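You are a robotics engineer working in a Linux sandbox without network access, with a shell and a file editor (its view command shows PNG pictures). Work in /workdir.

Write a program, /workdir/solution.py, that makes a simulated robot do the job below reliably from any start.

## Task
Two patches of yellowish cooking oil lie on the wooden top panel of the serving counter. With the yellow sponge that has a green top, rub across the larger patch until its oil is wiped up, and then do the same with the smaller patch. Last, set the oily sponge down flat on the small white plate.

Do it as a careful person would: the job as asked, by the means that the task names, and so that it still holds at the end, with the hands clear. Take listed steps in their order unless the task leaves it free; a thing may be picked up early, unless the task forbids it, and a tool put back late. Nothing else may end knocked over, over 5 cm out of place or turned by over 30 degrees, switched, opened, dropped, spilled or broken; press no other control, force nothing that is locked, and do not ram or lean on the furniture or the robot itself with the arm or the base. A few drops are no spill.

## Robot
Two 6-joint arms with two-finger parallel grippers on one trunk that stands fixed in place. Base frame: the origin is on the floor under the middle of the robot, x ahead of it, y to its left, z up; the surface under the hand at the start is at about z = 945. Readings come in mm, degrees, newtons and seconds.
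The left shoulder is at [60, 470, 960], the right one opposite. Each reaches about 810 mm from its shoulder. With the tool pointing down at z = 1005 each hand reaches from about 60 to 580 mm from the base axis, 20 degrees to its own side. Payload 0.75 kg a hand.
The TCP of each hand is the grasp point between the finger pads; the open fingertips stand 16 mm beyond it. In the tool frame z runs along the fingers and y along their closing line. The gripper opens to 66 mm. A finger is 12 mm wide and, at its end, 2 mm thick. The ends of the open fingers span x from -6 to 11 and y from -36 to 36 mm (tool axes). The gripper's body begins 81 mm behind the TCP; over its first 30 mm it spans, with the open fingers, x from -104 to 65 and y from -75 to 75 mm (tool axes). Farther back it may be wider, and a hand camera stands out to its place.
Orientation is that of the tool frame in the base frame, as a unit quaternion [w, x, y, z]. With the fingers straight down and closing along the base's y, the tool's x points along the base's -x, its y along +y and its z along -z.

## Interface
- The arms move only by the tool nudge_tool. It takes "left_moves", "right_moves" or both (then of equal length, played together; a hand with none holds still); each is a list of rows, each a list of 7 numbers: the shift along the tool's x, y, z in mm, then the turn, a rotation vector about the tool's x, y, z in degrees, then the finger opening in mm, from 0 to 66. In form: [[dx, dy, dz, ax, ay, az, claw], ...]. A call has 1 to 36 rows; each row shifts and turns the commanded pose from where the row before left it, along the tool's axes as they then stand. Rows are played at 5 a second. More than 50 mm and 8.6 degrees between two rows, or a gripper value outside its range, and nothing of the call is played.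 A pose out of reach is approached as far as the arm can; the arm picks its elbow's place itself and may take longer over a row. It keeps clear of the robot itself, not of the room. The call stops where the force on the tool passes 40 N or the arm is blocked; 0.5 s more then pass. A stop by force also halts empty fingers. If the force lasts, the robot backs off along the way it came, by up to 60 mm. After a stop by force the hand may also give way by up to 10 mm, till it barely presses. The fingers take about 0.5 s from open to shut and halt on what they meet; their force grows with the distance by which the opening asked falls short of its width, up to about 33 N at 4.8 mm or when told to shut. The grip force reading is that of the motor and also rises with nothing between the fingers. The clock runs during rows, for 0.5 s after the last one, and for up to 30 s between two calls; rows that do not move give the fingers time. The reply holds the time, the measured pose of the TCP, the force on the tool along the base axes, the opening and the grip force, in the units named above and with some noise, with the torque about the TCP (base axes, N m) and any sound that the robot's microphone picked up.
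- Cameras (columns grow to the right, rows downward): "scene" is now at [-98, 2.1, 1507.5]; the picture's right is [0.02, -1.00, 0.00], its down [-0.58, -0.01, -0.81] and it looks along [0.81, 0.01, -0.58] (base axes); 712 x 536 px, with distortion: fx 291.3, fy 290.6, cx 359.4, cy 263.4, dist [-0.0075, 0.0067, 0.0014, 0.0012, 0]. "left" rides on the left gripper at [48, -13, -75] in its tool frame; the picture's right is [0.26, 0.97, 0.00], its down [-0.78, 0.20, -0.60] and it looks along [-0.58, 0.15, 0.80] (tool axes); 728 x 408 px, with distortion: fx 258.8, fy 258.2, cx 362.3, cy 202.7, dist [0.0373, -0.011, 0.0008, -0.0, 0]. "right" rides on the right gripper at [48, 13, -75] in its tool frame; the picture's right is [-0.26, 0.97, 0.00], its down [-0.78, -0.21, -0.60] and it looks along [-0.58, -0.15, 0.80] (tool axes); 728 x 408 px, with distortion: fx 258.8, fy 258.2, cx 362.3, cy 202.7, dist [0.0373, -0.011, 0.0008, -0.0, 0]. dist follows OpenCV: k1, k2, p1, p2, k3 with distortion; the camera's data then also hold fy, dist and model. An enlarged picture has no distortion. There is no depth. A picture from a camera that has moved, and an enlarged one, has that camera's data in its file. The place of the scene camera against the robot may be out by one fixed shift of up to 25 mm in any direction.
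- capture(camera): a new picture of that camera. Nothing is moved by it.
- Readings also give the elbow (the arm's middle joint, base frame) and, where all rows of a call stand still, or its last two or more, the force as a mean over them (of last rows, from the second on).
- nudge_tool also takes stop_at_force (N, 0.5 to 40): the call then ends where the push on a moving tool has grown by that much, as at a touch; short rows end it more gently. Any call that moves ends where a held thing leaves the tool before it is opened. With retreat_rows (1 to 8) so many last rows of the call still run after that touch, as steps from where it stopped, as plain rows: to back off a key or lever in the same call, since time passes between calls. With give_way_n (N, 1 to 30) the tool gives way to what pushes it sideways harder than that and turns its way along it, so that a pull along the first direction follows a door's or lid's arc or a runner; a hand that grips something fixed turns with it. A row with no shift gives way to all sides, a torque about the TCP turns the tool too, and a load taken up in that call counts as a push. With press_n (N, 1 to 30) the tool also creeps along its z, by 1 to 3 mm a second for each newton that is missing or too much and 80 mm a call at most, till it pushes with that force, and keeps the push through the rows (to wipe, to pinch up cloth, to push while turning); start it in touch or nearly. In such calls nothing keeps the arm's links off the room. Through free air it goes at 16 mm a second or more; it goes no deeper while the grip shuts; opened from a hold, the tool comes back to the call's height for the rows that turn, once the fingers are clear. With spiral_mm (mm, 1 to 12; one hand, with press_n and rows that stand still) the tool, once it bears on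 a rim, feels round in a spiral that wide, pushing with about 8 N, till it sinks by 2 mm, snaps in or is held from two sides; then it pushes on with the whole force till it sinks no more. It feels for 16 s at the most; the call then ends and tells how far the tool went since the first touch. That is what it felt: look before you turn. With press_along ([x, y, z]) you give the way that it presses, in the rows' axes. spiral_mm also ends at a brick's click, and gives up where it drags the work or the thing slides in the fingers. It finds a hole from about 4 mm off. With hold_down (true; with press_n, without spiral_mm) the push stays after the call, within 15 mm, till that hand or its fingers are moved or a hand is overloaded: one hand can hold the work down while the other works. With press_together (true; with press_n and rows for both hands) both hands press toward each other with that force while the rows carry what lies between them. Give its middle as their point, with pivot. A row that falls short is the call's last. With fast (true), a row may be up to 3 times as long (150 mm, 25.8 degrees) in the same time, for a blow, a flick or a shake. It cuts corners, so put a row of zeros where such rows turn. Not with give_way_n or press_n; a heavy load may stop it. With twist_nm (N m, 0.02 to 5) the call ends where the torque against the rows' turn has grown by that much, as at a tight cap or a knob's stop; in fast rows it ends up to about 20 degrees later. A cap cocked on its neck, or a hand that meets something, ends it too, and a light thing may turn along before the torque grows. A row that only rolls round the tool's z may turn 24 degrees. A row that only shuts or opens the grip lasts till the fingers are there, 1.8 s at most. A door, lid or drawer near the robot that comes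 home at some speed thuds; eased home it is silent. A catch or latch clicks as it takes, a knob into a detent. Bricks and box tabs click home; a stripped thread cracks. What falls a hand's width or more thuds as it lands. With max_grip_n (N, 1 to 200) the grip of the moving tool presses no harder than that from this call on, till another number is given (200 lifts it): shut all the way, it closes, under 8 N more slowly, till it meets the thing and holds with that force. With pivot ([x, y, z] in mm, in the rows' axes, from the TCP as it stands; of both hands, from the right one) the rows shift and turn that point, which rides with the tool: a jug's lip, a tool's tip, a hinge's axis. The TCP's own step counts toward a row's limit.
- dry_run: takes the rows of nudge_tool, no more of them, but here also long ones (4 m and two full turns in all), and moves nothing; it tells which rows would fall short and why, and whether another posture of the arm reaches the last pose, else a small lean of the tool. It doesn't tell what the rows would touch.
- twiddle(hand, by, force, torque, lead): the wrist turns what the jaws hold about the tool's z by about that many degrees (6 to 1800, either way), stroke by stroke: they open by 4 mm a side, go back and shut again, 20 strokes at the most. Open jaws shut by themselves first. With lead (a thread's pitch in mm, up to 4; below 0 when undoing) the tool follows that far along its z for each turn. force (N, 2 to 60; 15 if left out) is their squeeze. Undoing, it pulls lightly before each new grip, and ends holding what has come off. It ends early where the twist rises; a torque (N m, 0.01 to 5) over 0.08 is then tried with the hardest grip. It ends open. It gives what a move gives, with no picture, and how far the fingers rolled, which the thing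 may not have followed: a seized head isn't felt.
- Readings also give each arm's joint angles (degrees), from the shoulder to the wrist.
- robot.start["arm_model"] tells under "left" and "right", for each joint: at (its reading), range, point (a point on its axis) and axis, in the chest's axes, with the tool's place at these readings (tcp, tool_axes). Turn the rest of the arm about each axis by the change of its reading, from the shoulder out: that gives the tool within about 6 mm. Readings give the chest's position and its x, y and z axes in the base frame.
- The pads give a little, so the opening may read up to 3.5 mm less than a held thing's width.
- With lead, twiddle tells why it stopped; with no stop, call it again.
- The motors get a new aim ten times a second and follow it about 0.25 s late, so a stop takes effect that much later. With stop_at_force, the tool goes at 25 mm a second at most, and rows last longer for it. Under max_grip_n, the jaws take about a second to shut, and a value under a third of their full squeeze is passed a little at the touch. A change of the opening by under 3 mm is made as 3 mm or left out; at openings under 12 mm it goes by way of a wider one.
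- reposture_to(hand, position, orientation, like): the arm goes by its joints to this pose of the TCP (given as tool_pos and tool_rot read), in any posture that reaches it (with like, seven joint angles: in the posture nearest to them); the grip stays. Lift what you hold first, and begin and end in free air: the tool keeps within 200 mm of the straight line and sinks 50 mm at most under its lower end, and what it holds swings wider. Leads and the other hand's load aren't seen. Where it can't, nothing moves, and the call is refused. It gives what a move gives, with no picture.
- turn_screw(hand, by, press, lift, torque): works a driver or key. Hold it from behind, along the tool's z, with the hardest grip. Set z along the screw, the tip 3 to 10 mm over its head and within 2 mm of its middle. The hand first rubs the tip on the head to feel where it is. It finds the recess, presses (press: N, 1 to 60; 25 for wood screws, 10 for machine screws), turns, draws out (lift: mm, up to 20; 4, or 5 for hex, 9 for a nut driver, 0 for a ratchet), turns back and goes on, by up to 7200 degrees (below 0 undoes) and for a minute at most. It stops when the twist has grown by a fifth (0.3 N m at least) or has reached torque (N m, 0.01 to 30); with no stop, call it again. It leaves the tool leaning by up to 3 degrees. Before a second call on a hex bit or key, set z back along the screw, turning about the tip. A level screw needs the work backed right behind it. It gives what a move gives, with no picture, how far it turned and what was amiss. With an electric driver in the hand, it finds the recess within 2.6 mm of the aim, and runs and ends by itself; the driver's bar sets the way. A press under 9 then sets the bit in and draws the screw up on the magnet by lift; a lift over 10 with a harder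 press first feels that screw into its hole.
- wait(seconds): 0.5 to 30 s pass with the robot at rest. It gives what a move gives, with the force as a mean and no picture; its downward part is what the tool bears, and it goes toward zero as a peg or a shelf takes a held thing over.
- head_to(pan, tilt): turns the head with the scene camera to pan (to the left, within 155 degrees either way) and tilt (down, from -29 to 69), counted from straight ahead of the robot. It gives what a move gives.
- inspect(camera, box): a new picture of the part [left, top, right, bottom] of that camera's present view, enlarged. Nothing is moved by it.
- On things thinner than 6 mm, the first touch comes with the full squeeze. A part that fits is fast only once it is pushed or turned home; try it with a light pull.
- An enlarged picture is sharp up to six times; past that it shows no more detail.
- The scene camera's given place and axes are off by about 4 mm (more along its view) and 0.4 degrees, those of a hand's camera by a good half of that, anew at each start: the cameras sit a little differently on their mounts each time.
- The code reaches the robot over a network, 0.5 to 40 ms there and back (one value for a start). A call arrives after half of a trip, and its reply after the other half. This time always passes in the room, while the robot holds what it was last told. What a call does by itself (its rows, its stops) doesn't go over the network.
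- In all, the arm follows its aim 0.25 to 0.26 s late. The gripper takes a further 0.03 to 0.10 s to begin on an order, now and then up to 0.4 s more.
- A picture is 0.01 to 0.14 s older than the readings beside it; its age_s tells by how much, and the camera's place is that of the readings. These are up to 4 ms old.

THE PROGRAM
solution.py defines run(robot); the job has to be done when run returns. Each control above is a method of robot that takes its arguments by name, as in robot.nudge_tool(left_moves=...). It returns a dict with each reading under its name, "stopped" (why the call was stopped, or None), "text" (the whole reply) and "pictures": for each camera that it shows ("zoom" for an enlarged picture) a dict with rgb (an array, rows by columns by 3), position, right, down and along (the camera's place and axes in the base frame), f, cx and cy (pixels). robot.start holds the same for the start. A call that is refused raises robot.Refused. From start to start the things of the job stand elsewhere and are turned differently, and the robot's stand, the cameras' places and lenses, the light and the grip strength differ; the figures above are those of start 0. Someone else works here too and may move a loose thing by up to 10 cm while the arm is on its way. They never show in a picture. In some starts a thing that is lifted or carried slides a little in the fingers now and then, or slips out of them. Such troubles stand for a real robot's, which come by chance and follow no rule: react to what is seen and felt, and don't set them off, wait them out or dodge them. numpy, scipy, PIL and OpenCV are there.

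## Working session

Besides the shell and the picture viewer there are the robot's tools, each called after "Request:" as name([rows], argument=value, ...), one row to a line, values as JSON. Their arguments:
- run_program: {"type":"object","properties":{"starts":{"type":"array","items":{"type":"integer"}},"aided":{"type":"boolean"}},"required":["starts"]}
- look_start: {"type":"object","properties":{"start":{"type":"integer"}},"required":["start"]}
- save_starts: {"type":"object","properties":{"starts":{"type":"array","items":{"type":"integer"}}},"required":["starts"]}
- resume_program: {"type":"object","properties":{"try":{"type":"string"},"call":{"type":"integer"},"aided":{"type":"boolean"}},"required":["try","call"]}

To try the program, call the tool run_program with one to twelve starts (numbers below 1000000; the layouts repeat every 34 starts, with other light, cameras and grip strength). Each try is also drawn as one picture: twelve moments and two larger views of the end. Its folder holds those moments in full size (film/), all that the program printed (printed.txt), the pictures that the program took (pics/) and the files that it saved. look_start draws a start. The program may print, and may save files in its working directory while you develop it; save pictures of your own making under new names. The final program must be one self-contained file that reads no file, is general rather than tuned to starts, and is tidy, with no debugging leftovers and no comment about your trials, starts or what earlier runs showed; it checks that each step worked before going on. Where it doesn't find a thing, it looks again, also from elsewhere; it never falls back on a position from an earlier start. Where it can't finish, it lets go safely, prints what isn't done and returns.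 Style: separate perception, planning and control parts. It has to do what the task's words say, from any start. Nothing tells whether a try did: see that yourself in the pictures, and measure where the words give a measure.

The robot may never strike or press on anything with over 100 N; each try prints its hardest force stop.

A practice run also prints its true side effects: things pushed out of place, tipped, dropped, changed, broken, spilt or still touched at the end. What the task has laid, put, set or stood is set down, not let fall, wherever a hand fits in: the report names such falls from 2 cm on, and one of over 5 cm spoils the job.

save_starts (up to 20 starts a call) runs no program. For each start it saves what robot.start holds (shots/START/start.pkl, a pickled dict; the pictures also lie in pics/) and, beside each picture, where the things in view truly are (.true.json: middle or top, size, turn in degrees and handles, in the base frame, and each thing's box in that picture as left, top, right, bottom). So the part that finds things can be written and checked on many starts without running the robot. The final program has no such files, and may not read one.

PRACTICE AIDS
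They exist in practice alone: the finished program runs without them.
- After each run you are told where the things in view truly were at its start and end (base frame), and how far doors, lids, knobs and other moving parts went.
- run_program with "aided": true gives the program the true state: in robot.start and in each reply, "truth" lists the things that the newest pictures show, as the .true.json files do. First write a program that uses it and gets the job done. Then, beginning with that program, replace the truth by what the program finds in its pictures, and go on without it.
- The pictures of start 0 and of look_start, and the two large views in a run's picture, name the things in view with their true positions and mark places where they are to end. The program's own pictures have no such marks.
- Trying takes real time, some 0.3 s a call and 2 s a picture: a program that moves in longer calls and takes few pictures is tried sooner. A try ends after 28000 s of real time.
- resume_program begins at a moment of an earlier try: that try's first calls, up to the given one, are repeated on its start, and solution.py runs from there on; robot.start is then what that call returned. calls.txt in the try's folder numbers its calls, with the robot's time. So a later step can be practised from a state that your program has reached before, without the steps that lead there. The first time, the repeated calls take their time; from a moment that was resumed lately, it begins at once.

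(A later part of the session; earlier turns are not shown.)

```bash
cd /workdir; cat parts/1_geometry.py parts/2_perception.py
```

```text
"""Wipe two patches of oil off the counter with the sponge, then lay the sponge on the plate.

The head camera maps the counter. A hand camera guides the jaws round the sponge and
tells how the map is shifted against that arm. Lengths are in mm, angles in degrees,
forces in newtons.
"""
from dataclasses import dataclass

import cv2
import numpy as np
from scipy import ndimage
from scipy.optimize import least_squares
from scipy.spatial import cKDTree
from scipy.spatial.transform import Rotation

COUNTER_Z = 945.0
SPONGE_LENGTH, SPONGE_WIDTH, SPONGE_HEIGHT = 94.3, 63.7, 32.0
PLATE_RADIUS, PLATE_RIM, PLATE_FLOOR = 85.1, 20.0, 6.0
HANDS = ("left", "right")
UP = np.array([0.0, 0.0, 1.0])


# ---------------------------------------------------------------------------------------
# Geometry
# ---------------------------------------------------------------------------------------

def turn(vector):
    """The rotation matrix of a rotation vector."""
    return Rotation.from_rotvec(vector, degrees=True).as_matrix()


def bearing(vector):
    """The direction of vectors, as seen from above."""
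    return np.degrees(np.arctan2(vector[..., 1], vector[..., 0]))


def direction(heading):
    """Level unit vectors along the given headings."""
    angle = np.radians(heading)
    return np.stack([np.cos(angle), np.sin(angle), np.zeros_like(angle)], -1)


def wrapped(angle, period=360.0):
    return (angle + period / 2) % period - period / 2


@dataclass
class Pose:
    position: np.ndarray
    axes: np.ndarray

    @staticmethod
    def level(position, heading):
        return Pose(np.asarray(position, float), turn(heading * UP))

    @property
    def heading(self):
        return wrapped(bearing(self.axes[:, 1]) - 90.0)

    def __matmul__(self, other):
        return Pose(self.apply(other.position), self.axes @ other.axes)

    def inverse(self):
        return Pose(-self.axes.T @ self.position, self.axes.T)

    def apply(self, points):
        return np.asarray(points) @ self.axes.T + self.position

    def shifted(self, shift):
        return Pose(self.position + shift, self.axes)

    def swung(self, angle, pivot):
        """This pose, turned about the vertical through the pivot."""
        spin = turn(angle * UP)
        return Pose(pivot + spin @ (self.position - pivot), spin @ self.axes)

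    def turn_to(self, other):
        """The rotation vector, in this pose's axes, that leads to the other pose's axes."""
        return Rotation.from_matrix(self.axes.T @ other.axes).as_rotvec(degrees=True)


class View:
    """A picture with the model of the camera that took it."""

    def __init__(self, picture):
        self.rgb = np.asarray(picture["rgb"])
        left, _, right = np.linalg.svd([picture[k] for k in ("right", "down", "along")])
        self.pose = Pose(np.asarray(picture["position"], float), (left @ right).T)
        self.focal = np.array([picture["f"], picture.get("fy", picture["f"])])
        self.centre = np.array([picture["cx"], picture["cy"]])
        self.dist = np.asarray(picture.get("dist", np.zeros(5)), float)
        self.size = np.array(self.rgb.shape[1::-1])

    def project(self, points):
        local = self.pose.inverse().apply(points)
        x, y = (local[..., k] / np.maximum(local[..., 2], 1.0) for k in (0, 1))
        k1, k2, p1, p2 = self.dist[:4]
        r2 = np.minimum(x * x + y * y, 4.0)
        radial = 1 + k1 * r2 + k2 * r2 * r2
        bent = np.stack([x * radial + 2 * p1 * x * y + p2 * (r2 + 2 * x * x),
                         y * radial + p1 * (r2 + 2 * y * y) + 2 * p2 * x * y], -1)
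        return bent * self.focal + self.centre

    def on_level(self, pixels, z):
        """Where the rays through the pixels meet the level plane at height z."""
        bent = (np.asarray(pixels, float).reshape(-1, 1, 2) - self.centre) / self.focal
        plain = cv2.undistortPoints(bent, np.eye(3), self.dist).reshape(-1, 2)
        rays = np.c_[plain, np.ones(len(plain))] @ self.pose.axes.T
        depth = (z - self.pose.position[2]) / np.minimum(rays[:, 2:], -1e-3)
        return self.pose.position + rays * depth

    def pixels_per_mm(self, point):
        return self.focal[0] / np.linalg.norm(point - self.pose.position)


@dataclass
class Area:
    """A level rectangle."""
    low: np.ndarray
    high: np.ndarray
    z: float

    @staticmethod
    def around(point, half_sizes):
        return Area(point[:2] - half_sizes, point[:2] + half_sizes, point[2])

    @property
    def corners(self):
        return np.array([[x, y, self.z] for x in (self.low[0], self.high[0])
                         for y in (self.low[1], self.high[1])])


# ---------------------------------------------------------------------------------------
# Perception
# ---------------------------------------------------------------------------------------

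def disc(radius):
    return cv2.getStructuringElement(cv2.MORPH_ELLIPSE, (2 * max(1, round(radius)) + 1,) * 2)


class TopView:
    """A picture resampled onto a level area; rows run along x and columns along y."""

    def __init__(self, view, area, cell):
        self.cell = cell
        x, y = np.meshgrid(*(np.arange(area.low[k], area.high[k], cell) for k in (0, 1)),
                           indexing="ij")
        self.points = np.stack([x, y, np.full_like(x, area.z)], -1)
        pixels = view.project(self.points).astype(np.float32)
        blur = max(0.6, 0.5 * cell * view.pixels_per_mm(area.corners.mean(0)))
        smooth = cv2.GaussianBlur(view.rgb.astype(np.float32), (0, 0), blur)
        rgb = cv2.remap(smooth, pixels[..., 0], pixels[..., 1], cv2.INTER_LINEAR)
        self.log = np.log(rgb + 4.0)
        red, green, blue = np.moveaxis(self.log, -1, 0)
        self.warmth = red - blue
        self.seen = np.all((pixels >= 1) & (pixels <= view.size - 2), -1)
        self.bright = self.seen & (red > np.percentile(red, 80) - 0.7)
        self.green = self.seen & (green > red + 0.1) & (green > blue + 0.05)

    def grown(self, mask, mm):
        return cv2.dilate(mask.astype(np.uint8), disc(mm / self.cell)) > 0

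    def shrunk(self, mask, mm):
        return cv2.erode(mask.astype(np.uint8), disc(mm / self.cell)) > 0

    def opened(self, mask, mm):
        return self.grown(self.shrunk(mask, mm), mm)

    def closed(self, mask, mm):
        return self.shrunk(self.grown(mask, mm), mm)

    def near(self, centre, mm):
        return np.linalg.norm(self.points[..., :2] - centre[:2], axis=-1) < mm

    def tint(self, usable):
        """Each cell's log colour less that of the usable wood beside it along the grain."""
        tint = np.zeros_like(self.log)
        window = 2 * round(90.0 / self.cell) + 1
        columns = np.arange(usable.shape[1])
        for row in np.flatnonzero(usable.sum(1) > window / 4):
            known = columns[usable[row]]
            for channel in range(3):
                line = self.log[row, :, channel]
                wood = ndimage.median_filter(line[known], min(window, len(known)), mode="reflect")
                tint[row, :, channel] = line - np.interp(columns, known, wood)
        return tint


def pad_points():
    """Points on the sponge's green pad. The sponge's frame lies mid-underside, x lengthwise."""
    corner, arc = 7.8, direction(np.linspace(0.0, 90.0, 6))
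    centre = np.array([SPONGE_LENGTH / 2 - corner, SPONGE_WIDTH / 2 - corner, SPONGE_HEIGHT])
    return np.vstack([(centre + (corner - inset) * arc - depth * UP) * [sx, sy, 1]
                      for depth, inset in ((5.6, 0.0), (0.6, 0.0), (0.0, 0.6))
                      for sx in (-1, 1) for sy in (-1, 1)])


PAD = pad_points()


def green_outline(view):
    """Pixels on the edge of the largest green region, except where something dark hides it."""
    red, green, blue = cv2.split(cv2.GaussianBlur(view.rgb.astype(np.float32), (0, 0), 0.8))
    greenish = (green - red > 0.05 * green + 2) & (green > blue)
    greenish = cv2.morphologyEx(greenish.astype(np.uint8), cv2.MORPH_OPEN, disc(1))
    labels, _ = ndimage.label(greenish)
    votes = np.bincount(labels[(green > 1.3 * red + 4) & (green > 1.1 * blue + 2)], minlength=2)
    votes[0] = 0
    if votes.max() < 60:
        return np.empty((0, 2))
    pad = labels == votes.argmax()
    contours, _ = cv2.findContours(pad.astype(np.uint8), cv2.RETR_EXTERNAL, cv2.CHAIN_APPROX_NONE)
    edge = max(contours, key=len)[:, 0].astype(float)
    outward = (np.roll(edge, -3, 0) - np.roll(edge, 3, 0))[:, ::-1] * [-1, 1]
    outward /= np.linalg.norm(outward, axis=1, keepdims=True) + 1e-9
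    steps = np.arange(-2.75, 4.5, 0.5)
    across = edge[:, None] + outward[:, None] * steps[:, None]
    profile, blues = (ndimage.map_coordinates(layer, [across[..., 1], across[..., 0]], order=1)
                      for layer in (red, blue))
    inner, outer = profile[:, :1], profile[:, -1:]
    clear = ((outer > 1.2 * inner + 25) & ((outer > 105) | (outer > blues[:, -1:] + 30)))[:, 0]
    risen = np.clip((profile - inner) / np.maximum(outer - inner, 1.0), 0.0, 1.0)
    edge = (edge + outward * (4.5 - 0.5 * risen.sum(1, keepdims=True)))[clear]
    return edge[::max(1, len(edge) // 150)]


def outline_misfit(view, sponge, outline):
    """How far, in mm, each outline pixel lies outside the pad of a sponge at that pose."""
    pixels = view.project(sponge.apply(PAD))
    hull = pixels[cv2.convexHull(pixels.astype(np.float32), returnPoints=False)[:, 0]]
    normals = (np.roll(hull, -1, 0) - hull)[:, ::-1] * [1, -1]
    normals /= np.linalg.norm(normals, axis=1, keepdims=True) + 1e-9
    beyond = (outline @ normals.T - np.sum(hull * normals, 1)).max(1)
    return beyond / view.pixels_per_mm(sponge.position)


def fit_sponge(view, outline, guess, shift_slack, tilt_slack):
    """The sponge's pose that explains the outline, or None if none near the guess does."""
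    if len(outline) < 30:
        return None
    slack = np.array([*[shift_slack] * 3, tilt_slack, tilt_slack, shift_slack])

    def pose(change):
        return Pose(guess.position + change[:3], turn(change[3:]) @ guess.axes)

    def errors(change):
        return np.r_[outline_misfit(view, pose(change), outline) / 0.4, change / slack]

    fitted = pose(least_squares(errors, np.zeros(6), loss="soft_l1", max_nfev=60).x)
    misfit = np.abs(outline_misfit(view, fitted, outline))
    return fitted if np.percentile(misfit, 85) < 1.3 else None


def fit_held_sponge(view, guess):
    """Where a squeezed sponge rests at the guess's height, from an end that shows, or None."""
    outline = green_outline(view)
    if len(outline) < 30:
        return None
    sponge = guess
    for from_end in (SPONGE_LENGTH, 24.0, 18.0):
        along = sponge.inverse().apply(view.on_level(outline, guess.position[2] + SPONGE_HEIGHT))
        ends = outline[np.abs(along[:, 0]) > SPONGE_LENGTH / 2 - from_end]
        if len(ends) < 20:
            return None
        fit = least_squares(lambda shift: np.r_[outline_misfit(
            view, sponge.shifted([*shift, 0.0]), ends), shift / 20.0], np.zeros(2), loss="soft_l1")
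        sponge = sponge.shifted([*fit.x, 0.0])
    firm = np.linalg.svd(fit.jac, compute_uv=False).min() > 1.5
    return sponge if firm and np.median(np.abs(fit.fun)) < 2.0 else None


def come_to_rest(view, sponge, z):
    """Slide a fitted pose along the line of sight until its lowest edge lies on the level z."""
    rise = np.abs(sponge.axes[2, :2]) @ [SPONGE_LENGTH / 2, SPONGE_WIDTH / 2]
    sight = sponge.apply(SPONGE_HEIGHT * UP) - view.pose.position
    return sponge.shifted(sight * (z + rise - sponge.position[2]) / sight[2])


def spot_sponge(view, z):
    """A rough pose of the sponge on the level z from its green top, or None."""
    outline = green_outline(view)
    if len(outline) < 30:
        return None
    top = view.on_level(outline, z + SPONGE_HEIGHT - 2.0)[:, :2]
    centre, (side, other_side), heading = cv2.minAreaRect(top.astype(np.float32))
    if not 40.0 < max(side, other_side) < 160.0:
        return None
    return Pose.level([*centre, z], heading + 90.0 * (other_side > side))


def sponge_has_moved(view, sponge):
    """Whether the part of the sponge that shows has left the given pose."""
    outline = green_outline(view)
    return len(outline) >= 30 and np.percentile(
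        np.abs(outline_misfit(view, sponge, outline)), 70) > 2.5


def find_plate(view, area):
    """The middle of the plate's foot and its apparent radius, from its pale rim, or None."""
    top = TopView(view, Area(area.low, area.high, area.z + PLATE_RIM), 2.0)
    usable = (top.bright & ~top.green).astype(np.float32)
    warmth = np.minimum(top.warmth, 0.9)

    def ring_mean(inner, outer):
        steps = np.arange(-round(outer / top.cell), round(outer / top.cell) + 1) * top.cell
        radius = np.hypot(steps[:, None], steps)
        ring = ((radius > inner) & (radius < outer)).astype(np.float32)
        total, count = (cv2.filter2D(layer, -1, ring, borderType=cv2.BORDER_CONSTANT)
                        for layer in (warmth * usable, usable))
        return np.where(count > 0.2 * ring.sum(), total / np.maximum(count, 1.0), np.nan)

    contrast = np.nan_to_num(ring_mean(PLATE_RADIUS + 3, PLATE_RADIUS + 25)
                             - ring_mean(PLATE_RADIUS - 20, PLATE_RADIUS - 3))
    for _ in range(3):
        guess = top.points[np.unravel_index(contrast.argmax(), contrast.shape)]
        circle = fit_rim(top, guess)
        if circle is not None:
            return np.r_[circle[:2], area.z], circle[2]
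        contrast[top.near(guess, PLATE_RADIUS)] = 0.0
    return None


def fit_rim(top, guess):
    """A plate-sized pale circle (x, y, radius) near the guess, or None."""
    radii = np.arange(PLATE_RADIUS - 18, PLATE_RADIUS + 18, 1.0)
    spokes = guess + direction(np.arange(0.0, 360.0, 4.0))[:, None] * radii[:, None]
    cells = np.moveaxis((spokes - top.points[0, 0])[..., :2] / top.cell, -1, 0)
    blue, warmth, bright = (ndimage.map_coordinates(layer.astype(float), cells, order=1)
                            for layer in (top.log[..., 2], top.warmth, top.bright))
    rise = warmth[:, 6:] - warmth[:, :-6]
    fall = blue[:, :-6] - blue[:, 6:]
    strength = np.where((bright[:, :-6] > 0.9) & (rise > 0.05), rise + 0.3 * fall, 0.0)
    edges = spokes[np.arange(len(spokes)), strength.argmax(1) + 3, :2][strength.max(1) > 0.12]
    if len(edges) < 0.28 * len(spokes):
        return None
    fit = least_squares(lambda c: np.linalg.norm(edges - c[:2], axis=1) - c[2],
                        [*guess[:2], PLATE_RADIUS], loss="cauchy")
    round_enough = np.sum(np.abs(fit.fun) < 2.0) > 0.28 * len(spokes)
    return fit.x if round_enough and abs(fit.x[2] - PLATE_RADIUS) < 8.0 else None


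@dataclass
class Patch:
    points: np.ndarray
    area: float

    @property
    def centre(self):
        return (self.points.min(0) + self.points.max(0)) / 2

    @property
    def radius(self):
        return np.linalg.norm(self.points - self.centre, axis=1).max()


def oil_cues(top, usable):
    """How much darker in blue, how much yellower and how much more shaded each cell is.

    Oil takes blue out of the wood's colour, whereas shade dims red as well.
    """
    usable = usable & ~top.grown(top.tint(usable)[..., 2] < -0.2, 4.0)
    red, green, blue = np.moveaxis(top.tint(usable), -1, 0)
    return -blue, 2 * green - red - blue, -red


def find_oil(view, area):
    """The two clearest patches of oil in the area, the larger first."""
    top = TopView(view, area, 2.0)
    by_sponge = top.grown(top.opened(top.green, 4.0), 38.0)
    usable = top.shrunk(top.bright, 4.0) & ~by_sponge
    darker, yellower, shade = oil_cues(top, usable)
    stained = usable & (darker > 0.15)
    cores = top.opened(top.closed(stained & (yellower > 0.0), 4.0), 6.0)
    labels, count = ndimage.label(ndimage.binary_fill_holes(cores))
    found = []
    for core in (labels == k for k in range(1, count + 1)):
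        mask = core | (stained & top.grown(core, 6.0))
        patch = Patch(top.points[mask], mask.sum() * top.cell ** 2)
        border = top.grown(mask, 20.0) & ~mask & top.seen & ~by_sponge
        compact = patch.area > max(400.0, 1.1 * patch.radius ** 2) and patch.radius < 80.0
        yellow = yellower[core].mean() > 0.04 and np.percentile(darker[core], 75) > 0.25
        sharp = np.median(darker[top.grown(mask, 8.0) & ~top.grown(mask, 2.0)]) < 0.05
        if compact and yellow and sharp and np.mean(shade[border] > 0.25) < 0.04:
            found.append((yellower[core].sum(), patch))
    clearest = sorted(found, key=lambda item: -item[0])[:2]
    return sorted((patch for _, patch in clearest), key=lambda patch: -patch.area)


def find_leftovers(view, area, patch, others):
    """What is left round a wiped patch: points of oil, and points on the edge of a thin film.

    Gives None if the place is hidden.
    """
    top = TopView(view, area, 1.5)
    usable = top.shrunk(top.bright, 5.0) & ~top.grown(top.opened(top.green, 3.0), 38.0)
    for other in others:
        usable &= ~top.near(other.centre, other.radius + 18.0)
    if not usable[top.near(patch.centre, patch.radius + 5.0)].all():
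        return None
    zone = usable & top.near(patch.centre, patch.radius + 35.0)
    darker, yellower, _ = oil_cues(top, usable)
    oil = top.opened(zone & (darker > 0.18) & (yellower > 0.02), 1.5)
    smooth = ndimage.gaussian_filter(top.log[..., 0], (2.0, 0.7))
    step = np.roll(smooth, 2, 1) - np.roll(smooth, -2, 1)
    step -= ndimage.median_filter(step, (1, 15))
    labels, _ = ndimage.label(top.shrunk(zone, 4.0) & (np.abs(step) > 0.012))
    sizes = np.bincount(labels.ravel()) * top.cell ** 2
    film = (labels > 0) & (sizes[labels] > 50.0)
    return top.points[oil], top.points[film]


def find_free_counter(view, area, sponge, plate):
    """Points of the counter and, for each, the distance to the nearest edge or foreign thing."""
    top = TopView(view, area, 4.0)
    grey, wood = np.percentile(top.warmth[top.bright], [3, 80])
    free = top.bright & ~top.opened(top.warmth < grey + 0.3 * (wood - grey), 12.0)
    free &= top.tint(free)[..., 0] > -0.3
    free |= top.near(sponge, 66.0) | top.grown(top.green, 16.0)
    free |= top.near(plate, PLATE_RADIUS + 36.0)
    clearance = ndimage.distance_transform_edt(np.pad(free, 1))[1:-1, 1:-1] * top.cell
    return top.points[::2, ::2].reshape(-1, 3), clearance[::2, ::2].ravel()


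FINGERTIPS = np.array([[8.2, -33.0, 16.0], [8.2, 33.0, 16.0]])


def find_fingertip(view, tool, tip):
    """The pixel of an open finger's outermost corner, or None if it doesn't stand out."""
    expected, ahead = view.project(tool.apply([tip, tip + [1.0, -0.6 * np.sign(tip[1]), 0.6]]))
    half, scale = 26, 4
    corner = np.round(expected).astype(int) - half
    window = view.rgb[corner[1]:corner[1] + 2 * half, corner[0]:corner[0] + 2 * half, 0]
    window = cv2.resize(window.astype(np.float32), None, fx=scale, fy=scale,
                        interpolation=cv2.INTER_CUBIC)
    dark, light = np.percentile(window, [3, 70])
    if light < dark + 50:
        return None
    labels, _ = ndimage.label(window < (dark + light) / 2)
    finger = np.argwhere(labels == 1 + np.bincount(labels.ravel())[1:].argmax())[:, ::-1]
    outward = finger @ (ahead - expected) / np.linalg.norm(ahead - expected)
    return corner + (finger[outward > outward.max() - 2].mean(0) + 0.5) / scale - 0.5


def camera_on_tool(view, tool):
    """Where the hand camera truly sits on the tool, from the open fingertips, or None."""
    pixels = [find_fingertip(view, tool, tip) for tip in FINGERTIPS]
    if any(pixel is None for pixel in pixels):
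        return None
    fit = least_squares(lambda shift: np.ravel(
        view.project(tool.apply(FINGERTIPS - shift)) - pixels), np.zeros(3))
    if np.abs(fit.fun).max() > 1.5 or np.linalg.norm(fit.x) > 12.0:
        return None
    return (tool.inverse() @ view.pose).shifted(fit.x)
```

```bash
cd /workdir; cat parts/3_planning.py
```

```text
# ---------------------------------------------------------------------------------------
# Planning
# ---------------------------------------------------------------------------------------

CARRY_HEIGHT, HIGH_CARRY_HEIGHT = 36.0, 60.0
LOOK_HEIGHT = 65.0
TIP_CLEARANCE = 9.0
TOP_HEIGHT = SPONGE_HEIGHT - TIP_CLEARANCE
LANE_SHIFT = 16.0
SPOT_CLEARANCE = 62.0
TILTS = (0.0, 10.0, 20.0, 30.0, 38.0, 45.0, 50.0)


@dataclass(frozen=True)
class Grip:
    """A hold across the sponge's width; the fingers lean forward along it for more reach."""
    hand: str
    tilt: float

    def pose(self, height=0.0):
        """The tool in the sponge's frame, at this height on the line that it comes in along."""
        lean = np.radians(self.tilt)
        back = 0.35 * self.tilt + 0.6 * height * np.tan(lean)
        up = TIP_CLEARANCE + 16.0 * np.cos(lean) + 10.0 * np.sin(lean) + height
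        return Pose(np.array([-back, 0.0, up]), turn([0.0, 180.0 - self.tilt, 0.0]))

    def offset(self, sponge, tool):
        """How far the tool stands to the side of this grip on the sponge, and above it."""
        return ((sponge.inverse() @ tool).position - self.pose().position)[1:]


GRIPS = [Grip(hand, tilt) for hand in HANDS for tilt in TILTS]


class Reach:
    """What one arm reaches. Its shift takes points of the map to the arm's own readings."""

    def __init__(self, model, chest):
        joints = np.array(model["point"])
        self.shoulder = joints[1] + chest
        self.upper = np.linalg.norm(joints[3] - joints[1])
        self.fore = np.linalg.norm(joints[5] - joints[3])
        self.hand = np.linalg.norm(model["tcp"] - joints[5])
        self.shift = np.zeros(3)

    def outward(self, points):
        """The heading from the shoulder to points of the map."""
        return bearing(points + self.shift - self.shoulder)

    def posture(self, tool, points, heading):
        """The wrist's place from the shoulder, and the forearm's slope in radians."""
        along, up = (tool.position - self.hand * tool.axes[:, 2])[[0, 2]]
        wrist = points + self.shift + along * direction(heading) + up * UP - self.shoulder
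        span = np.linalg.norm(wrist, axis=-1)
        fold = (span ** 2 + self.fore ** 2 - self.upper ** 2) / (2 * span * self.fore)
        return wrist, np.arcsin(wrist[..., 2] / span) - np.arccos(np.clip(fold, -1.0, 1.0))

    def strain(self, grip, points, heading, height=0.0):
        """How near the arm is to its limits with the sponge at these points: 0 easy, 1 limit."""
        tool = grip.pose(height)
        wrist, slope = self.posture(tool, points, heading)
        span, radius = np.linalg.norm(wrist, axis=-1), np.linalg.norm(wrist[..., :2], axis=-1)
        aside = wrapped(heading - bearing(wrist))
        forward, down = tool.axes[0, 2] * np.cos(np.radians(aside)), -tool.axes[2, 2]
        bend = np.degrees(np.arccos(forward * np.cos(slope) - down * np.sin(slope)))
        roll = np.degrees(np.arctan2(tool.axes[0, 2] * np.sin(np.radians(aside)),
                                     forward * np.sin(slope) + down * np.cos(slope)))
        longest = self.upper + self.fore - 4.0
        measures = ((span, longest - 90.0, longest), (radius, 280.0, 160.0),
                    (bend, 45.0, 13.0), (bend, 108.0, 122.0),
                    (np.abs(roll), 45.0, 100.0), (np.abs(aside), 70.0, 140.0))
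        return np.max([np.maximum((value - easy) / (limit - easy), 0.0)
                       for value, easy, limit in measures], 0)

    def pick_strain(self, grip, points, heading):
        return np.maximum(self.strain(grip, points, heading),
                          self.strain(grip, points, heading, LOOK_HEIGHT))

    def carry_strain(self, grip, points, heading):
        return np.maximum(self.strain(grip, points, heading),
                          self.strain(grip, points, heading, CARRY_HEIGHT))

    def goal_strain(self, grip, goal):
        heading = self.outward(goal.point)
        return max(self.carry_strain(grip, goal.point + step * direction(heading), heading)
                   for step in goal.span)

    def view_clearance(self, grip, points, eye, centre):
        """How far round the centre the eye sees the counter, with the sponge over these points."""
        heading = self.outward(points)
        wrist, slope = self.posture(grip.pose(CARRY_HEIGHT), points, heading)
        forearm = np.cos(slope)[:, None] * direction(heading) + np.sin(slope)[:, None] * UP
        base = self.shoulder - self.shift
        joints = (points + CARRY_HEIGHT * UP, base + wrist, base + wrist - self.fore * forearm)
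        clearance = np.inf
        for link, widths in enumerate(((55.0, 80.0, 110.0, 90.0), (60.0, 55.0, 55.0, 55.0, 55.0))):
            for share, width in zip(np.linspace(0.0, 1.0, len(widths)), widths):
                ray = joints[link] + share * (joints[link + 1] - joints[link]) - eye
                scale = (centre[2] - eye[2]) / ray[:, 2]
                cast = np.linalg.norm(eye + ray * scale[:, None] - centre, axis=1)
                clearance = np.minimum(clearance, cast - width * scale)
        return clearance


@dataclass
class Goal:
    """A place that the sponge has to reach, with the nearest and farthest steps out from it."""
    point: np.ndarray
    span: tuple


@dataclass
class FreeCounter:
    points: np.ndarray
    clearance: np.ndarray

    def without(self, centre, radius):
        distance = np.linalg.norm(self.points[:, :2] - centre[:2], axis=1) - radius
        return FreeCounter(self.points, np.minimum(self.clearance, distance))

    def is_passable(self, start, end):
        """Whether nothing stands in the way of a sponge carried low from start to end."""
        way = np.linspace(start[:2], end[:2], 30)
        return self.clearance[cKDTree(self.points[:, :2]).query(way)[1]].min() > 50.0

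    def spots(self):
        """The places with room for the sponge, and a cost that grows as the room gets tight."""
        roomy = self.clearance > SPOT_CLEARANCE
        return self.points[roomy], np.maximum(0.0, 95.0 - self.clearance[roomy]) / 50.0


def work_cost(reach, grip, goals):
    """How hard the goals are with this grip; a later one out of reach means a change of grip."""
    strains = [reach.goal_strain(grip, goal) for goal in goals]
    if strains[0] > 1.0:
        return np.inf
    return (max(strain for strain in strains if strain <= 1.0) + grip.tilt / 200.0
            + 3.0 * sum(strain > 1.0 for strain in strains))


def limited(strain):
    return np.where(strain <= 1.0, strain, np.inf)


def plan_relay(reaches, carrier, start, goals, free):
    """Where the carrying grip should lay the sponge for a better one: (cost, point, heading)."""
    points, tightness = free.spots()
    best = (np.inf, None, None)
    detour = np.linalg.norm(points - start, axis=1) / 1000.0
    for worker in GRIPS if len(points) else []:
        reach = reaches[worker.hand]
        cost = work_cost(reach, worker, goals)
        for aside in (0.0, -25.0, 25.0) if cost < best[0] else ():
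            taking = reach.outward(points) + aside
            take = limited(reach.pick_strain(worker, points, taking) + 0.15)
            for laying in (wrapped(taking), wrapped(taking + 180.0)):
                lay = limited(reaches[carrier.hand].pick_strain(carrier, points, laying))
                total = cost + 0.5 * (take + lay) + tightness + detour + abs(aside) / 200.0
                k = total.argmin()
                if total[k] < best[0]:
                    best = (total[k], points[k], laying[k])
    return best


@dataclass(frozen=True)
class Pick:
    grip: Grip
    heading: float
    for_relay: bool


def plan_pick(reaches, sponge, goals, free, relay_cost, favoured):
    """The best way to take the sponge, or None if no arm reaches it.

    The grip serves the goals itself, or else carries the sponge to where another can.
    """
    best, lowest = None, np.inf
    for for_relay in (False, True):
        for grip in GRIPS:
            reach = reaches[grip.hand]
            strain, heading = min((reach.pick_strain(grip, sponge.position, heading), heading)
                                  for heading in wrapped(sponge.heading + np.array([0.0, 180.0])))
            cost = 0.5 * limited(strain) + 0.3 * (grip.hand != favoured)
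            if not for_relay:
                cost += work_cost(reach, grip, goals)
            elif cost + relay_cost < lowest:
                cost += relay_cost + grip.tilt / 200.0 + plan_relay(
                    reaches, grip, sponge.position, goals, free)[0]
            else:
                continue
            if cost < lowest:
                best, lowest = Pick(grip, heading, for_relay), cost
    return best


def plan_lanes(reach, grip, oil, obstacles):
    """Arcs about the shoulder that cover the oil and miss the obstacles: (radius, from, to).

    On such an arc only the shoulder swings, so the sponge keeps its height and pressure.
    """
    def polar(points):
        return (np.linalg.norm((points + reach.shift - reach.shoulder)[:, :2], axis=1),
                reach.outward(points))

    radii, angles = polar(oil)
    obstacle_radii, obstacle_angles = polar(obstacles)
    middle, centre = (radii.min() + radii.max()) / 2, (angles.min() + angles.max()) / 2
    shift = max(LANE_SHIFT, np.ptp(radii) / 2 + 25.0 - SPONGE_LENGTH / 2)
    lanes = []
    for radius in (middle, middle + shift, middle - shift):
        degree = np.radians(radius)
        half = max(np.ptp(angles) / 2 * degree + 18.0, 40.0)
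        in_lane = np.abs(obstacle_radii - radius) < SPONGE_LENGTH / 2 + 18.0
        ahead = (obstacle_angles[in_lane] - centre) * degree
        margin = SPONGE_WIDTH / 2 + 18.0
        low = max(-half, ahead[ahead < 0].max(initial=-np.inf) + margin)
        high = min(half, ahead[ahead >= 0].min(initial=np.inf) - margin)
        point = arc_point(reach, radius, centre, oil[0, 2])
        if high - low > 25.0 and reach.carry_strain(grip, point, centre) <= 1.0:
            lanes.append((radius, centre + low / degree, centre + high / degree))
    return lanes


def arc_point(reach, radius, angle, z):
    """The point of the map at this distance and heading from the shoulder."""
    return np.r_[(reach.shoulder - reach.shift + radius * direction(angle))[:2], z]


def plan_step_aside(reach, grip, start, eye, centre, radius, free):
    """Where to hold the sponge so that the eye sees the counter that far round the centre."""
    points = free.points
    hidden = np.maximum(0.0, radius - reach.view_clearance(grip, points, eye, centre))
    cost = (limited(reach.carry_strain(grip, points, reach.outward(points)) + 0.1)
            + hidden / 15.0 + np.maximum(0.0, 75.0 - free.clearance) / 20.0
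            + np.linalg.norm(points - start, axis=1) / 200.0)
    return points[cost.argmin()]


def plan_plate_aim(reach, grip, plate):
    """The point of the plate's floor nearest to its middle that the grip reaches, or None."""
    heading = reach.outward(plate)
    for short in np.arange(0.0, 19.0, 2.0):
        point = plate + PLATE_FLOOR * UP - short * direction(heading)
        if reach.carry_strain(grip, point, heading) <= 1.0:
            return point
    return None
```

```bash
cd /workdir; sed -n 1,330p parts/4_control.py
```

```text
# ---------------------------------------------------------------------------------------
# Control
# ---------------------------------------------------------------------------------------

OPEN, SHUT = 66.0, 0.0
GRIP_FORCE, RUB_FORCE, TOUCH_FORCE = 11.0, 4.0, 3.0
CENTRED = 0.8
HELD_GAPS = (18.0, 59.0)
MAX_ROWS = 36
STROKES_PER_LANE = 6


class Setback(Exception):
    """A step went wrong, and can be tried again from a fresh look."""


class GiveUp(Exception):
    """The job can't be finished."""


class Arm:
    """Moves one arm and knows how it holds the sponge."""

    def __init__(self, robot, hand):
        self.robot, self.hand = robot, hand
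        self.reach = Reach(robot.start["arm_model"][hand], np.array(robot.start["chest position"]))
        self.opening = OPEN
        self.grip = self.hold = self.lean = None
        self.read(robot.start)
        view = View(robot.start["pictures"][hand])
        self.given_mount = self.pose.inverse() @ view.pose
        self.mounts = []
        self.learn_mount(view)

    def read(self, reply):
        w, x, y, z = reply[self.hand + "_tool_rot"]
        self.pose = Pose(np.array(reply[self.hand + "_tool_pos"]),
                         Rotation.from_quat([x, y, z, w]).as_matrix())
        self.gap = reply[self.hand + "_finger_gap"]
        self.reply = reply

    def learn_mount(self, view):
        mount = camera_on_tool(view, self.pose)
        if mount is not None:
            self.mounts.append(mount.position)

    def look(self, tips_are_free):
        """A picture from the hand camera, placed where the fingertips show it to be."""
        view = View(self.robot.capture(camera=self.hand)["pictures"][self.hand])
        self.pose = view.pose @ self.given_mount.inverse()
        if tips_are_free:
            self.learn_mount(view)
        if self.mounts:
            view.pose = self.pose @ Pose(np.median(self.mounts, 0), self.given_mount.axes)
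        return view

    def play(self, rows, **options):
        """Play rows of (shift, turn); raises a Setback on a stop or when the sponge is gone."""
        rows = [[*map(float, row), self.opening] for row in rows]
        for first in range(0, len(rows), MAX_ROWS):
            reply = self.robot.nudge_tool(
                **{self.hand + "_moves": rows[first:first + MAX_ROWS]}, **options)
            self.read(reply)
            if self.grip and self.gap < HELD_GAPS[0]:
                self.grip = None
                raise Setback("the sponge slipped out of the fingers")
            if reply["stopped"]:
                raise Setback(reply["stopped"])

    def follow(self, poses, step):
        """Go through the poses, in rows no longer than the step."""
        rows, last = [], self.pose
        for pose in poses:
            shift, spin = pose.position - last.position, last.turn_to(pose)
            count = int(max(np.linalg.norm(shift) / step, np.linalg.norm(spin) / 6.0)) + 1
            for k in range(count):
                axes = last.axes @ turn(spin * k / count)
                rows.append(np.r_[axes.T @ shift, spin] / count)
            last = pose
        self.play(rows + [np.zeros(6)])

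    def settle(self, target, tolerance, step=12.0):
        """Correct the soft joints' error until the tool is this near the target."""
        for _ in range(3):
            if np.linalg.norm(target.position - self.pose.position) < tolerance:
                return
            self.follow([target], step)

    def move(self, target, tolerance, step=30.0):
        self.follow([target], step)
        self.settle(target, tolerance)

    def press_down(self, force):
        """Creep down until the sponge bears on what lies under it."""
        for _ in range(5):
            height = self.pose.position[2]
            self.play(np.zeros((7, 6)), press_n=force,
                      press_along=[float(v) for v in -self.pose.axes[2]])
            if height - self.pose.position[2] < 1.5:
                return

    def unload(self):
        """Take the pressure off: raise the aim until the tool just begins to follow."""
        height = self.pose.position[2]
        for _ in range(10):
            self.follow([self.pose.shifted(3.5 * UP)], 8.0)
            if self.pose.position[2] > height + 2.0:
                return

    def open(self):
        self.grip, self.opening = None, OPEN
        self.play(np.zeros((3, 6)))

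    def track(self, sponge, tips_are_free=False):
        """Find the sponge near its last pose; gives its pose and how deep it is dented.

        If it doesn't show clearly, its last pose stands and the dent counts as endless.
        """
        view = self.look(tips_are_free)
        outline = green_outline(view)
        seen = fit_sponge(view, outline, sponge, 3.0, 1.5)
        if seen is None:
            print("DBG lost")
            return sponge, np.inf
        return seen, np.percentile(np.abs(outline_misfit(view, seen, outline)), 98)

    def step_by(self, sponge, shift, axes=None):
        """Shift the tool along the sponge's length, across it and up; turn it to given axes."""
        position = self.pose.position + turn(sponge.heading * UP) @ shift
        self.follow([Pose(position, self.pose.axes if axes is None else axes)], 8.0)

    def step_to(self, sponge, grip, height):
        """Go to the grip's pose at this height on the sponge."""
        wanted = grip.pose(height)
        self.step_by(sponge, wanted.position - (sponge.inverse() @ self.pose).position,
                     sponge.axes @ wanted.axes)

    def edge_along(self, sponge, grip, rise, tolerance):
        """Centre the open fingers on the sponge and, if they are centred, rise or sink a little."""
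        aside, _ = grip.offset(sponge, self.pose)
        if abs(aside) > tolerance:
            self.step_by(sponge, [0.0, -aside - 0.6 * np.sign(aside), 0.0])
        else:
            self.step_by(sponge, grip.pose(rise).position - grip.pose().position - [0, aside, 0])

    def straddle(self, sponge, grip):
        """Lower the open fingers round the sponge, which only just fits; gives its last pose."""
        for _ in range(4):
            for height in (46.0, 37.0, 30.0):
                self.step_to(sponge, grip, height)
                before, (sponge, dent) = sponge, self.track(sponge, tips_are_free=height > 35.0)
                if np.isinf(dent) or np.linalg.norm(sponge.position - before.position) > 20.0:
                    raise Setback("the sponge did not stay where it was")
                print("DBG  h", height, np.round(grip.offset(sponge, self.pose), 1), (sponge @ grip.pose()).turn_to(self.pose).round(1))
            inside = self.enter(sponge, grip)
            if inside is not None:
                break
            self.step_by(sponge, 16.0 * UP)
        else:
            raise Setback("a finger keeps catching on the sponge")
        for _ in range(6):
            aside, height = grip.offset(inside, self.pose)
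            if height < 2.0:
                return inside
            drop = grip.pose(max(height - 10.0, 0.0)).position - grip.pose(height).position
            self.step_by(inside, drop - [0.0, aside, 0.0])
            inside, dent = self.track(inside)
            print("DBG  d", np.round(grip.offset(inside, self.pose), 1), sponge.turn_to(inside).round(1), round(dent, 1))
            if abs(sponge.turn_to(inside)[0]) > 5.0:
                break
        raise Setback("the fingers did not get down round the sponge")

    def enter(self, sponge, grip):
        """Ease the fingertips past the sponge's top; gives its pose, or None if one catches."""
        seen = sponge
        for _ in range(20):
            _, height = grip.offset(seen, self.pose)
            self.edge_along(seen, grip, -3.0 if height < 30.0 else -5.0, CENTRED)
            seen, dent = self.track(seen)
            aside, height = grip.offset(seen, self.pose)
            print("DBG  e", np.round((aside, height), 1), sponge.turn_to(seen).round(1), round(dent, 1))
            if height < TOP_HEIGHT and (dent > 2.2 or abs(sponge.turn_to(seen)[0]) > 1.3):
                return None
            if height < TOP_HEIGHT - 5.0 and abs(aside) < 2 * CENTRED:
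                return seen
        return None

    def release(self):
        """Open the fingers and ease them up off the sponge, which must not come along."""
        self.unload()
        grip, sponge = self.grip, self.pose @ self.hold.inverse()
        self.open()
        sponge, dent = self.track(sponge)
        resting, tool_z = sponge, self.pose.position[2]
        for step in range(45):
            aside, height = grip.offset(sponge, self.pose)
            risen = sponge.position[2] - resting.position[2]
            print("DBG  r", np.round((aside, height, risen), 1), resting.turn_to(sponge).round(1), (sponge @ grip.pose()).turn_to(self.pose).round(1))
            if height > TOP_HEIGHT + 4.0 and risen < 4.0:
                return
            if risen >= 4.0:
                self.step_by(sponge, (tool_z - self.pose.position[2]) * UP,
                             resting.axes @ grip.pose().axes)
            else:
                fussy = np.isfinite(dent) and step % 4 < 3
                self.edge_along(sponge, grip, 6.0, CENTRED if fussy else np.inf)
            sponge, dent = self.track(sponge)
        raise Setback("the sponge sticks between the open fingers")

    def close_on(self, sponge, grip):
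        """Shut the fingers softly on the sponge, whose pose is given as the arm reads it."""
        self.opening = SHUT
        self.play(np.zeros((6, 6)), max_grip_n=GRIP_FORCE)
        if not HELD_GAPS[0] < self.gap < HELD_GAPS[1]:
            raise Setback("the fingers did not close on the sponge")
        hold = sponge.inverse() @ self.pose
        hold = hold.swung(-hold.heading, hold.position)
        self.grip, self.hold = grip, Pose(hold.position * [1, 0, 1], hold.axes)
        outward = bearing(sponge.position - self.reach.shoulder)
        self.lean = turn(-outward * UP) @ sponge.axes @ turn((outward - sponge.heading) * UP)

    @property
    def sponge_point(self):
        """Where the held sponge is on the map."""
        return (self.pose @ self.hold.inverse()).position - self.reach.shift

    def holding_at(self, point, heading):
        """The tool's pose that has the held sponge level at a point of the map."""
        outward = self.reach.outward(point)
        axes = turn(outward * UP) @ self.lean @ turn((heading - outward) * UP)
        return Pose(point + self.reach.shift, axes) @ self.hold

    def above(self, point, heading, height):
        """The point this high on the line that the held sponge comes down along."""
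        back = (self.grip.pose(height).position - self.grip.pose().position)[0]
        return point + height * UP + back * direction(heading)

    def lift(self, z):
        """Raise the held sponge to at least the height z of the map."""
        rise = z - self.sponge_point[2]
        if rise > 3.0:
            shift = self.above(np.zeros(3), self.pose.heading, rise)
            self.move(self.pose.shifted(shift), 5.0, step=15.0)

    def carry(self, point, heading):
        """Take the lifted sponge level to a point of the map."""
        start, start_heading = self.sponge_point, self.pose.heading
        shares = np.linspace(0.0, 1.0, 2 + int(abs(heading - start_heading) / 30.0))[1:]
        poses = [self.holding_at(start + share * (point - start),
                                 start_heading + share * (heading - start_heading))
                 for share in shares]
        self.follow(poses, 25.0)
        self.settle(poses[-1], 12.0)

    def touch_down(self, point, heading, force):
        """Lower the held sponge from above onto the point; gives how high above it it stops."""
        self.follow([self.holding_at(point + 20.0 * UP, heading)], 10.0)
        self.follow([self.holding_at(point + 9.0 * UP, heading)], 8.0)
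        self.press_down(force)
        return self.sponge_point[2] - point[2]

    def sweep(self, angles):
        """Swing about the shoulder to each of these headings in turn."""
        now = self.reach.outward(self.sponge_point)
        path = np.concatenate([np.linspace(a, b, 7)[1:] for a, b in zip([now, *angles], angles)])
        self.follow([self.pose.swung(angle - now, self.reach.shoulder) for angle in path], 25.0)

    def back_off(self):
        """Open the fingers and draw them out, up and back along the way they point."""
        if self.opening != OPEN:
            self.open()
        way = UP - 0.9 * self.pose.axes[:, 2] * [1, 1, 0]
        self.move(self.pose.shifted(LOOK_HEIGHT * way), 20.0, step=12.0)

    def park(self):
        """Take the empty hand high and to its own side, clear of the counter and the view."""
        rest = Pose(self.reach.shoulder + [230.0, 0.0, 190.0], turn([0.0, 180.0, 0.0]))
        if np.linalg.norm(rest.position - self.pose.position) > 30.0:
            self.move(rest, 25.0)


class Head:
    """Finds the things of the job with the head camera. Its sightings make up the map."""

    AIMS = ((0.0, 48.0), (-15.0, 55.0), (15.0, 42.0), (0.0, 36.0))

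    def __init__(self, robot):
        self.robot = robot
        self.area = Area(np.array([180.0, -520.0]), np.array([860.0, 420.0]), COUNTER_Z)
        self.aim = self.whole = None

    @property
    def eye(self):
        return self.whole.pose.position

    def turn_to(self, aim):
        if aim != self.aim:
            self.robot.head_to(pan=aim[0], tilt=aim[1])
            self.robot.wait(seconds=0.5)
            self.aim = aim
            self.whole = View(self.robot.capture(camera="scene")["pictures"]["scene"])

    def zoom(self, area):
        """An enlarged picture of the area."""
        pixels = self.whole.project(area.corners)
        size = self.whole.size
        middle = np.clip((pixels.min(0) + pixels.max(0)) / 2, size / 12, size - size / 12)
        half = np.maximum(np.ptp(pixels, axis=0) / 2, size / 12)
        box = np.r_[np.maximum(middle - half, 0), np.minimum(middle + half, size)]
        reply = self.robot.inspect(camera="scene", box=[int(edge) for edge in box])
        return View(reply["pictures"]["zoom"])

    def search(self, what, find):
        """What find gives, with the head turned to other angles if need be."""
        for aim in (self.aim or self.AIMS[0], *self.AIMS[1:], self.AIMS[0]):
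            self.turn_to(aim)
            found = find()
            if found is not None:
                return found
        raise GiveUp(f"could not find {what}")

    def plate_near(self, point, reach):
        """The plate's middle and apparent radius if it shows within reach of the point."""
        area = Area.around(np.r_[point[:2], self.area.z], PLATE_RADIUS + 25.0 + reach)
        return find_plate(self.zoom(area), area)

    def plate(self):
        """The plate's middle and apparent radius."""
        def find():
            rough = find_plate(self.zoom(self.area), self.area)
```

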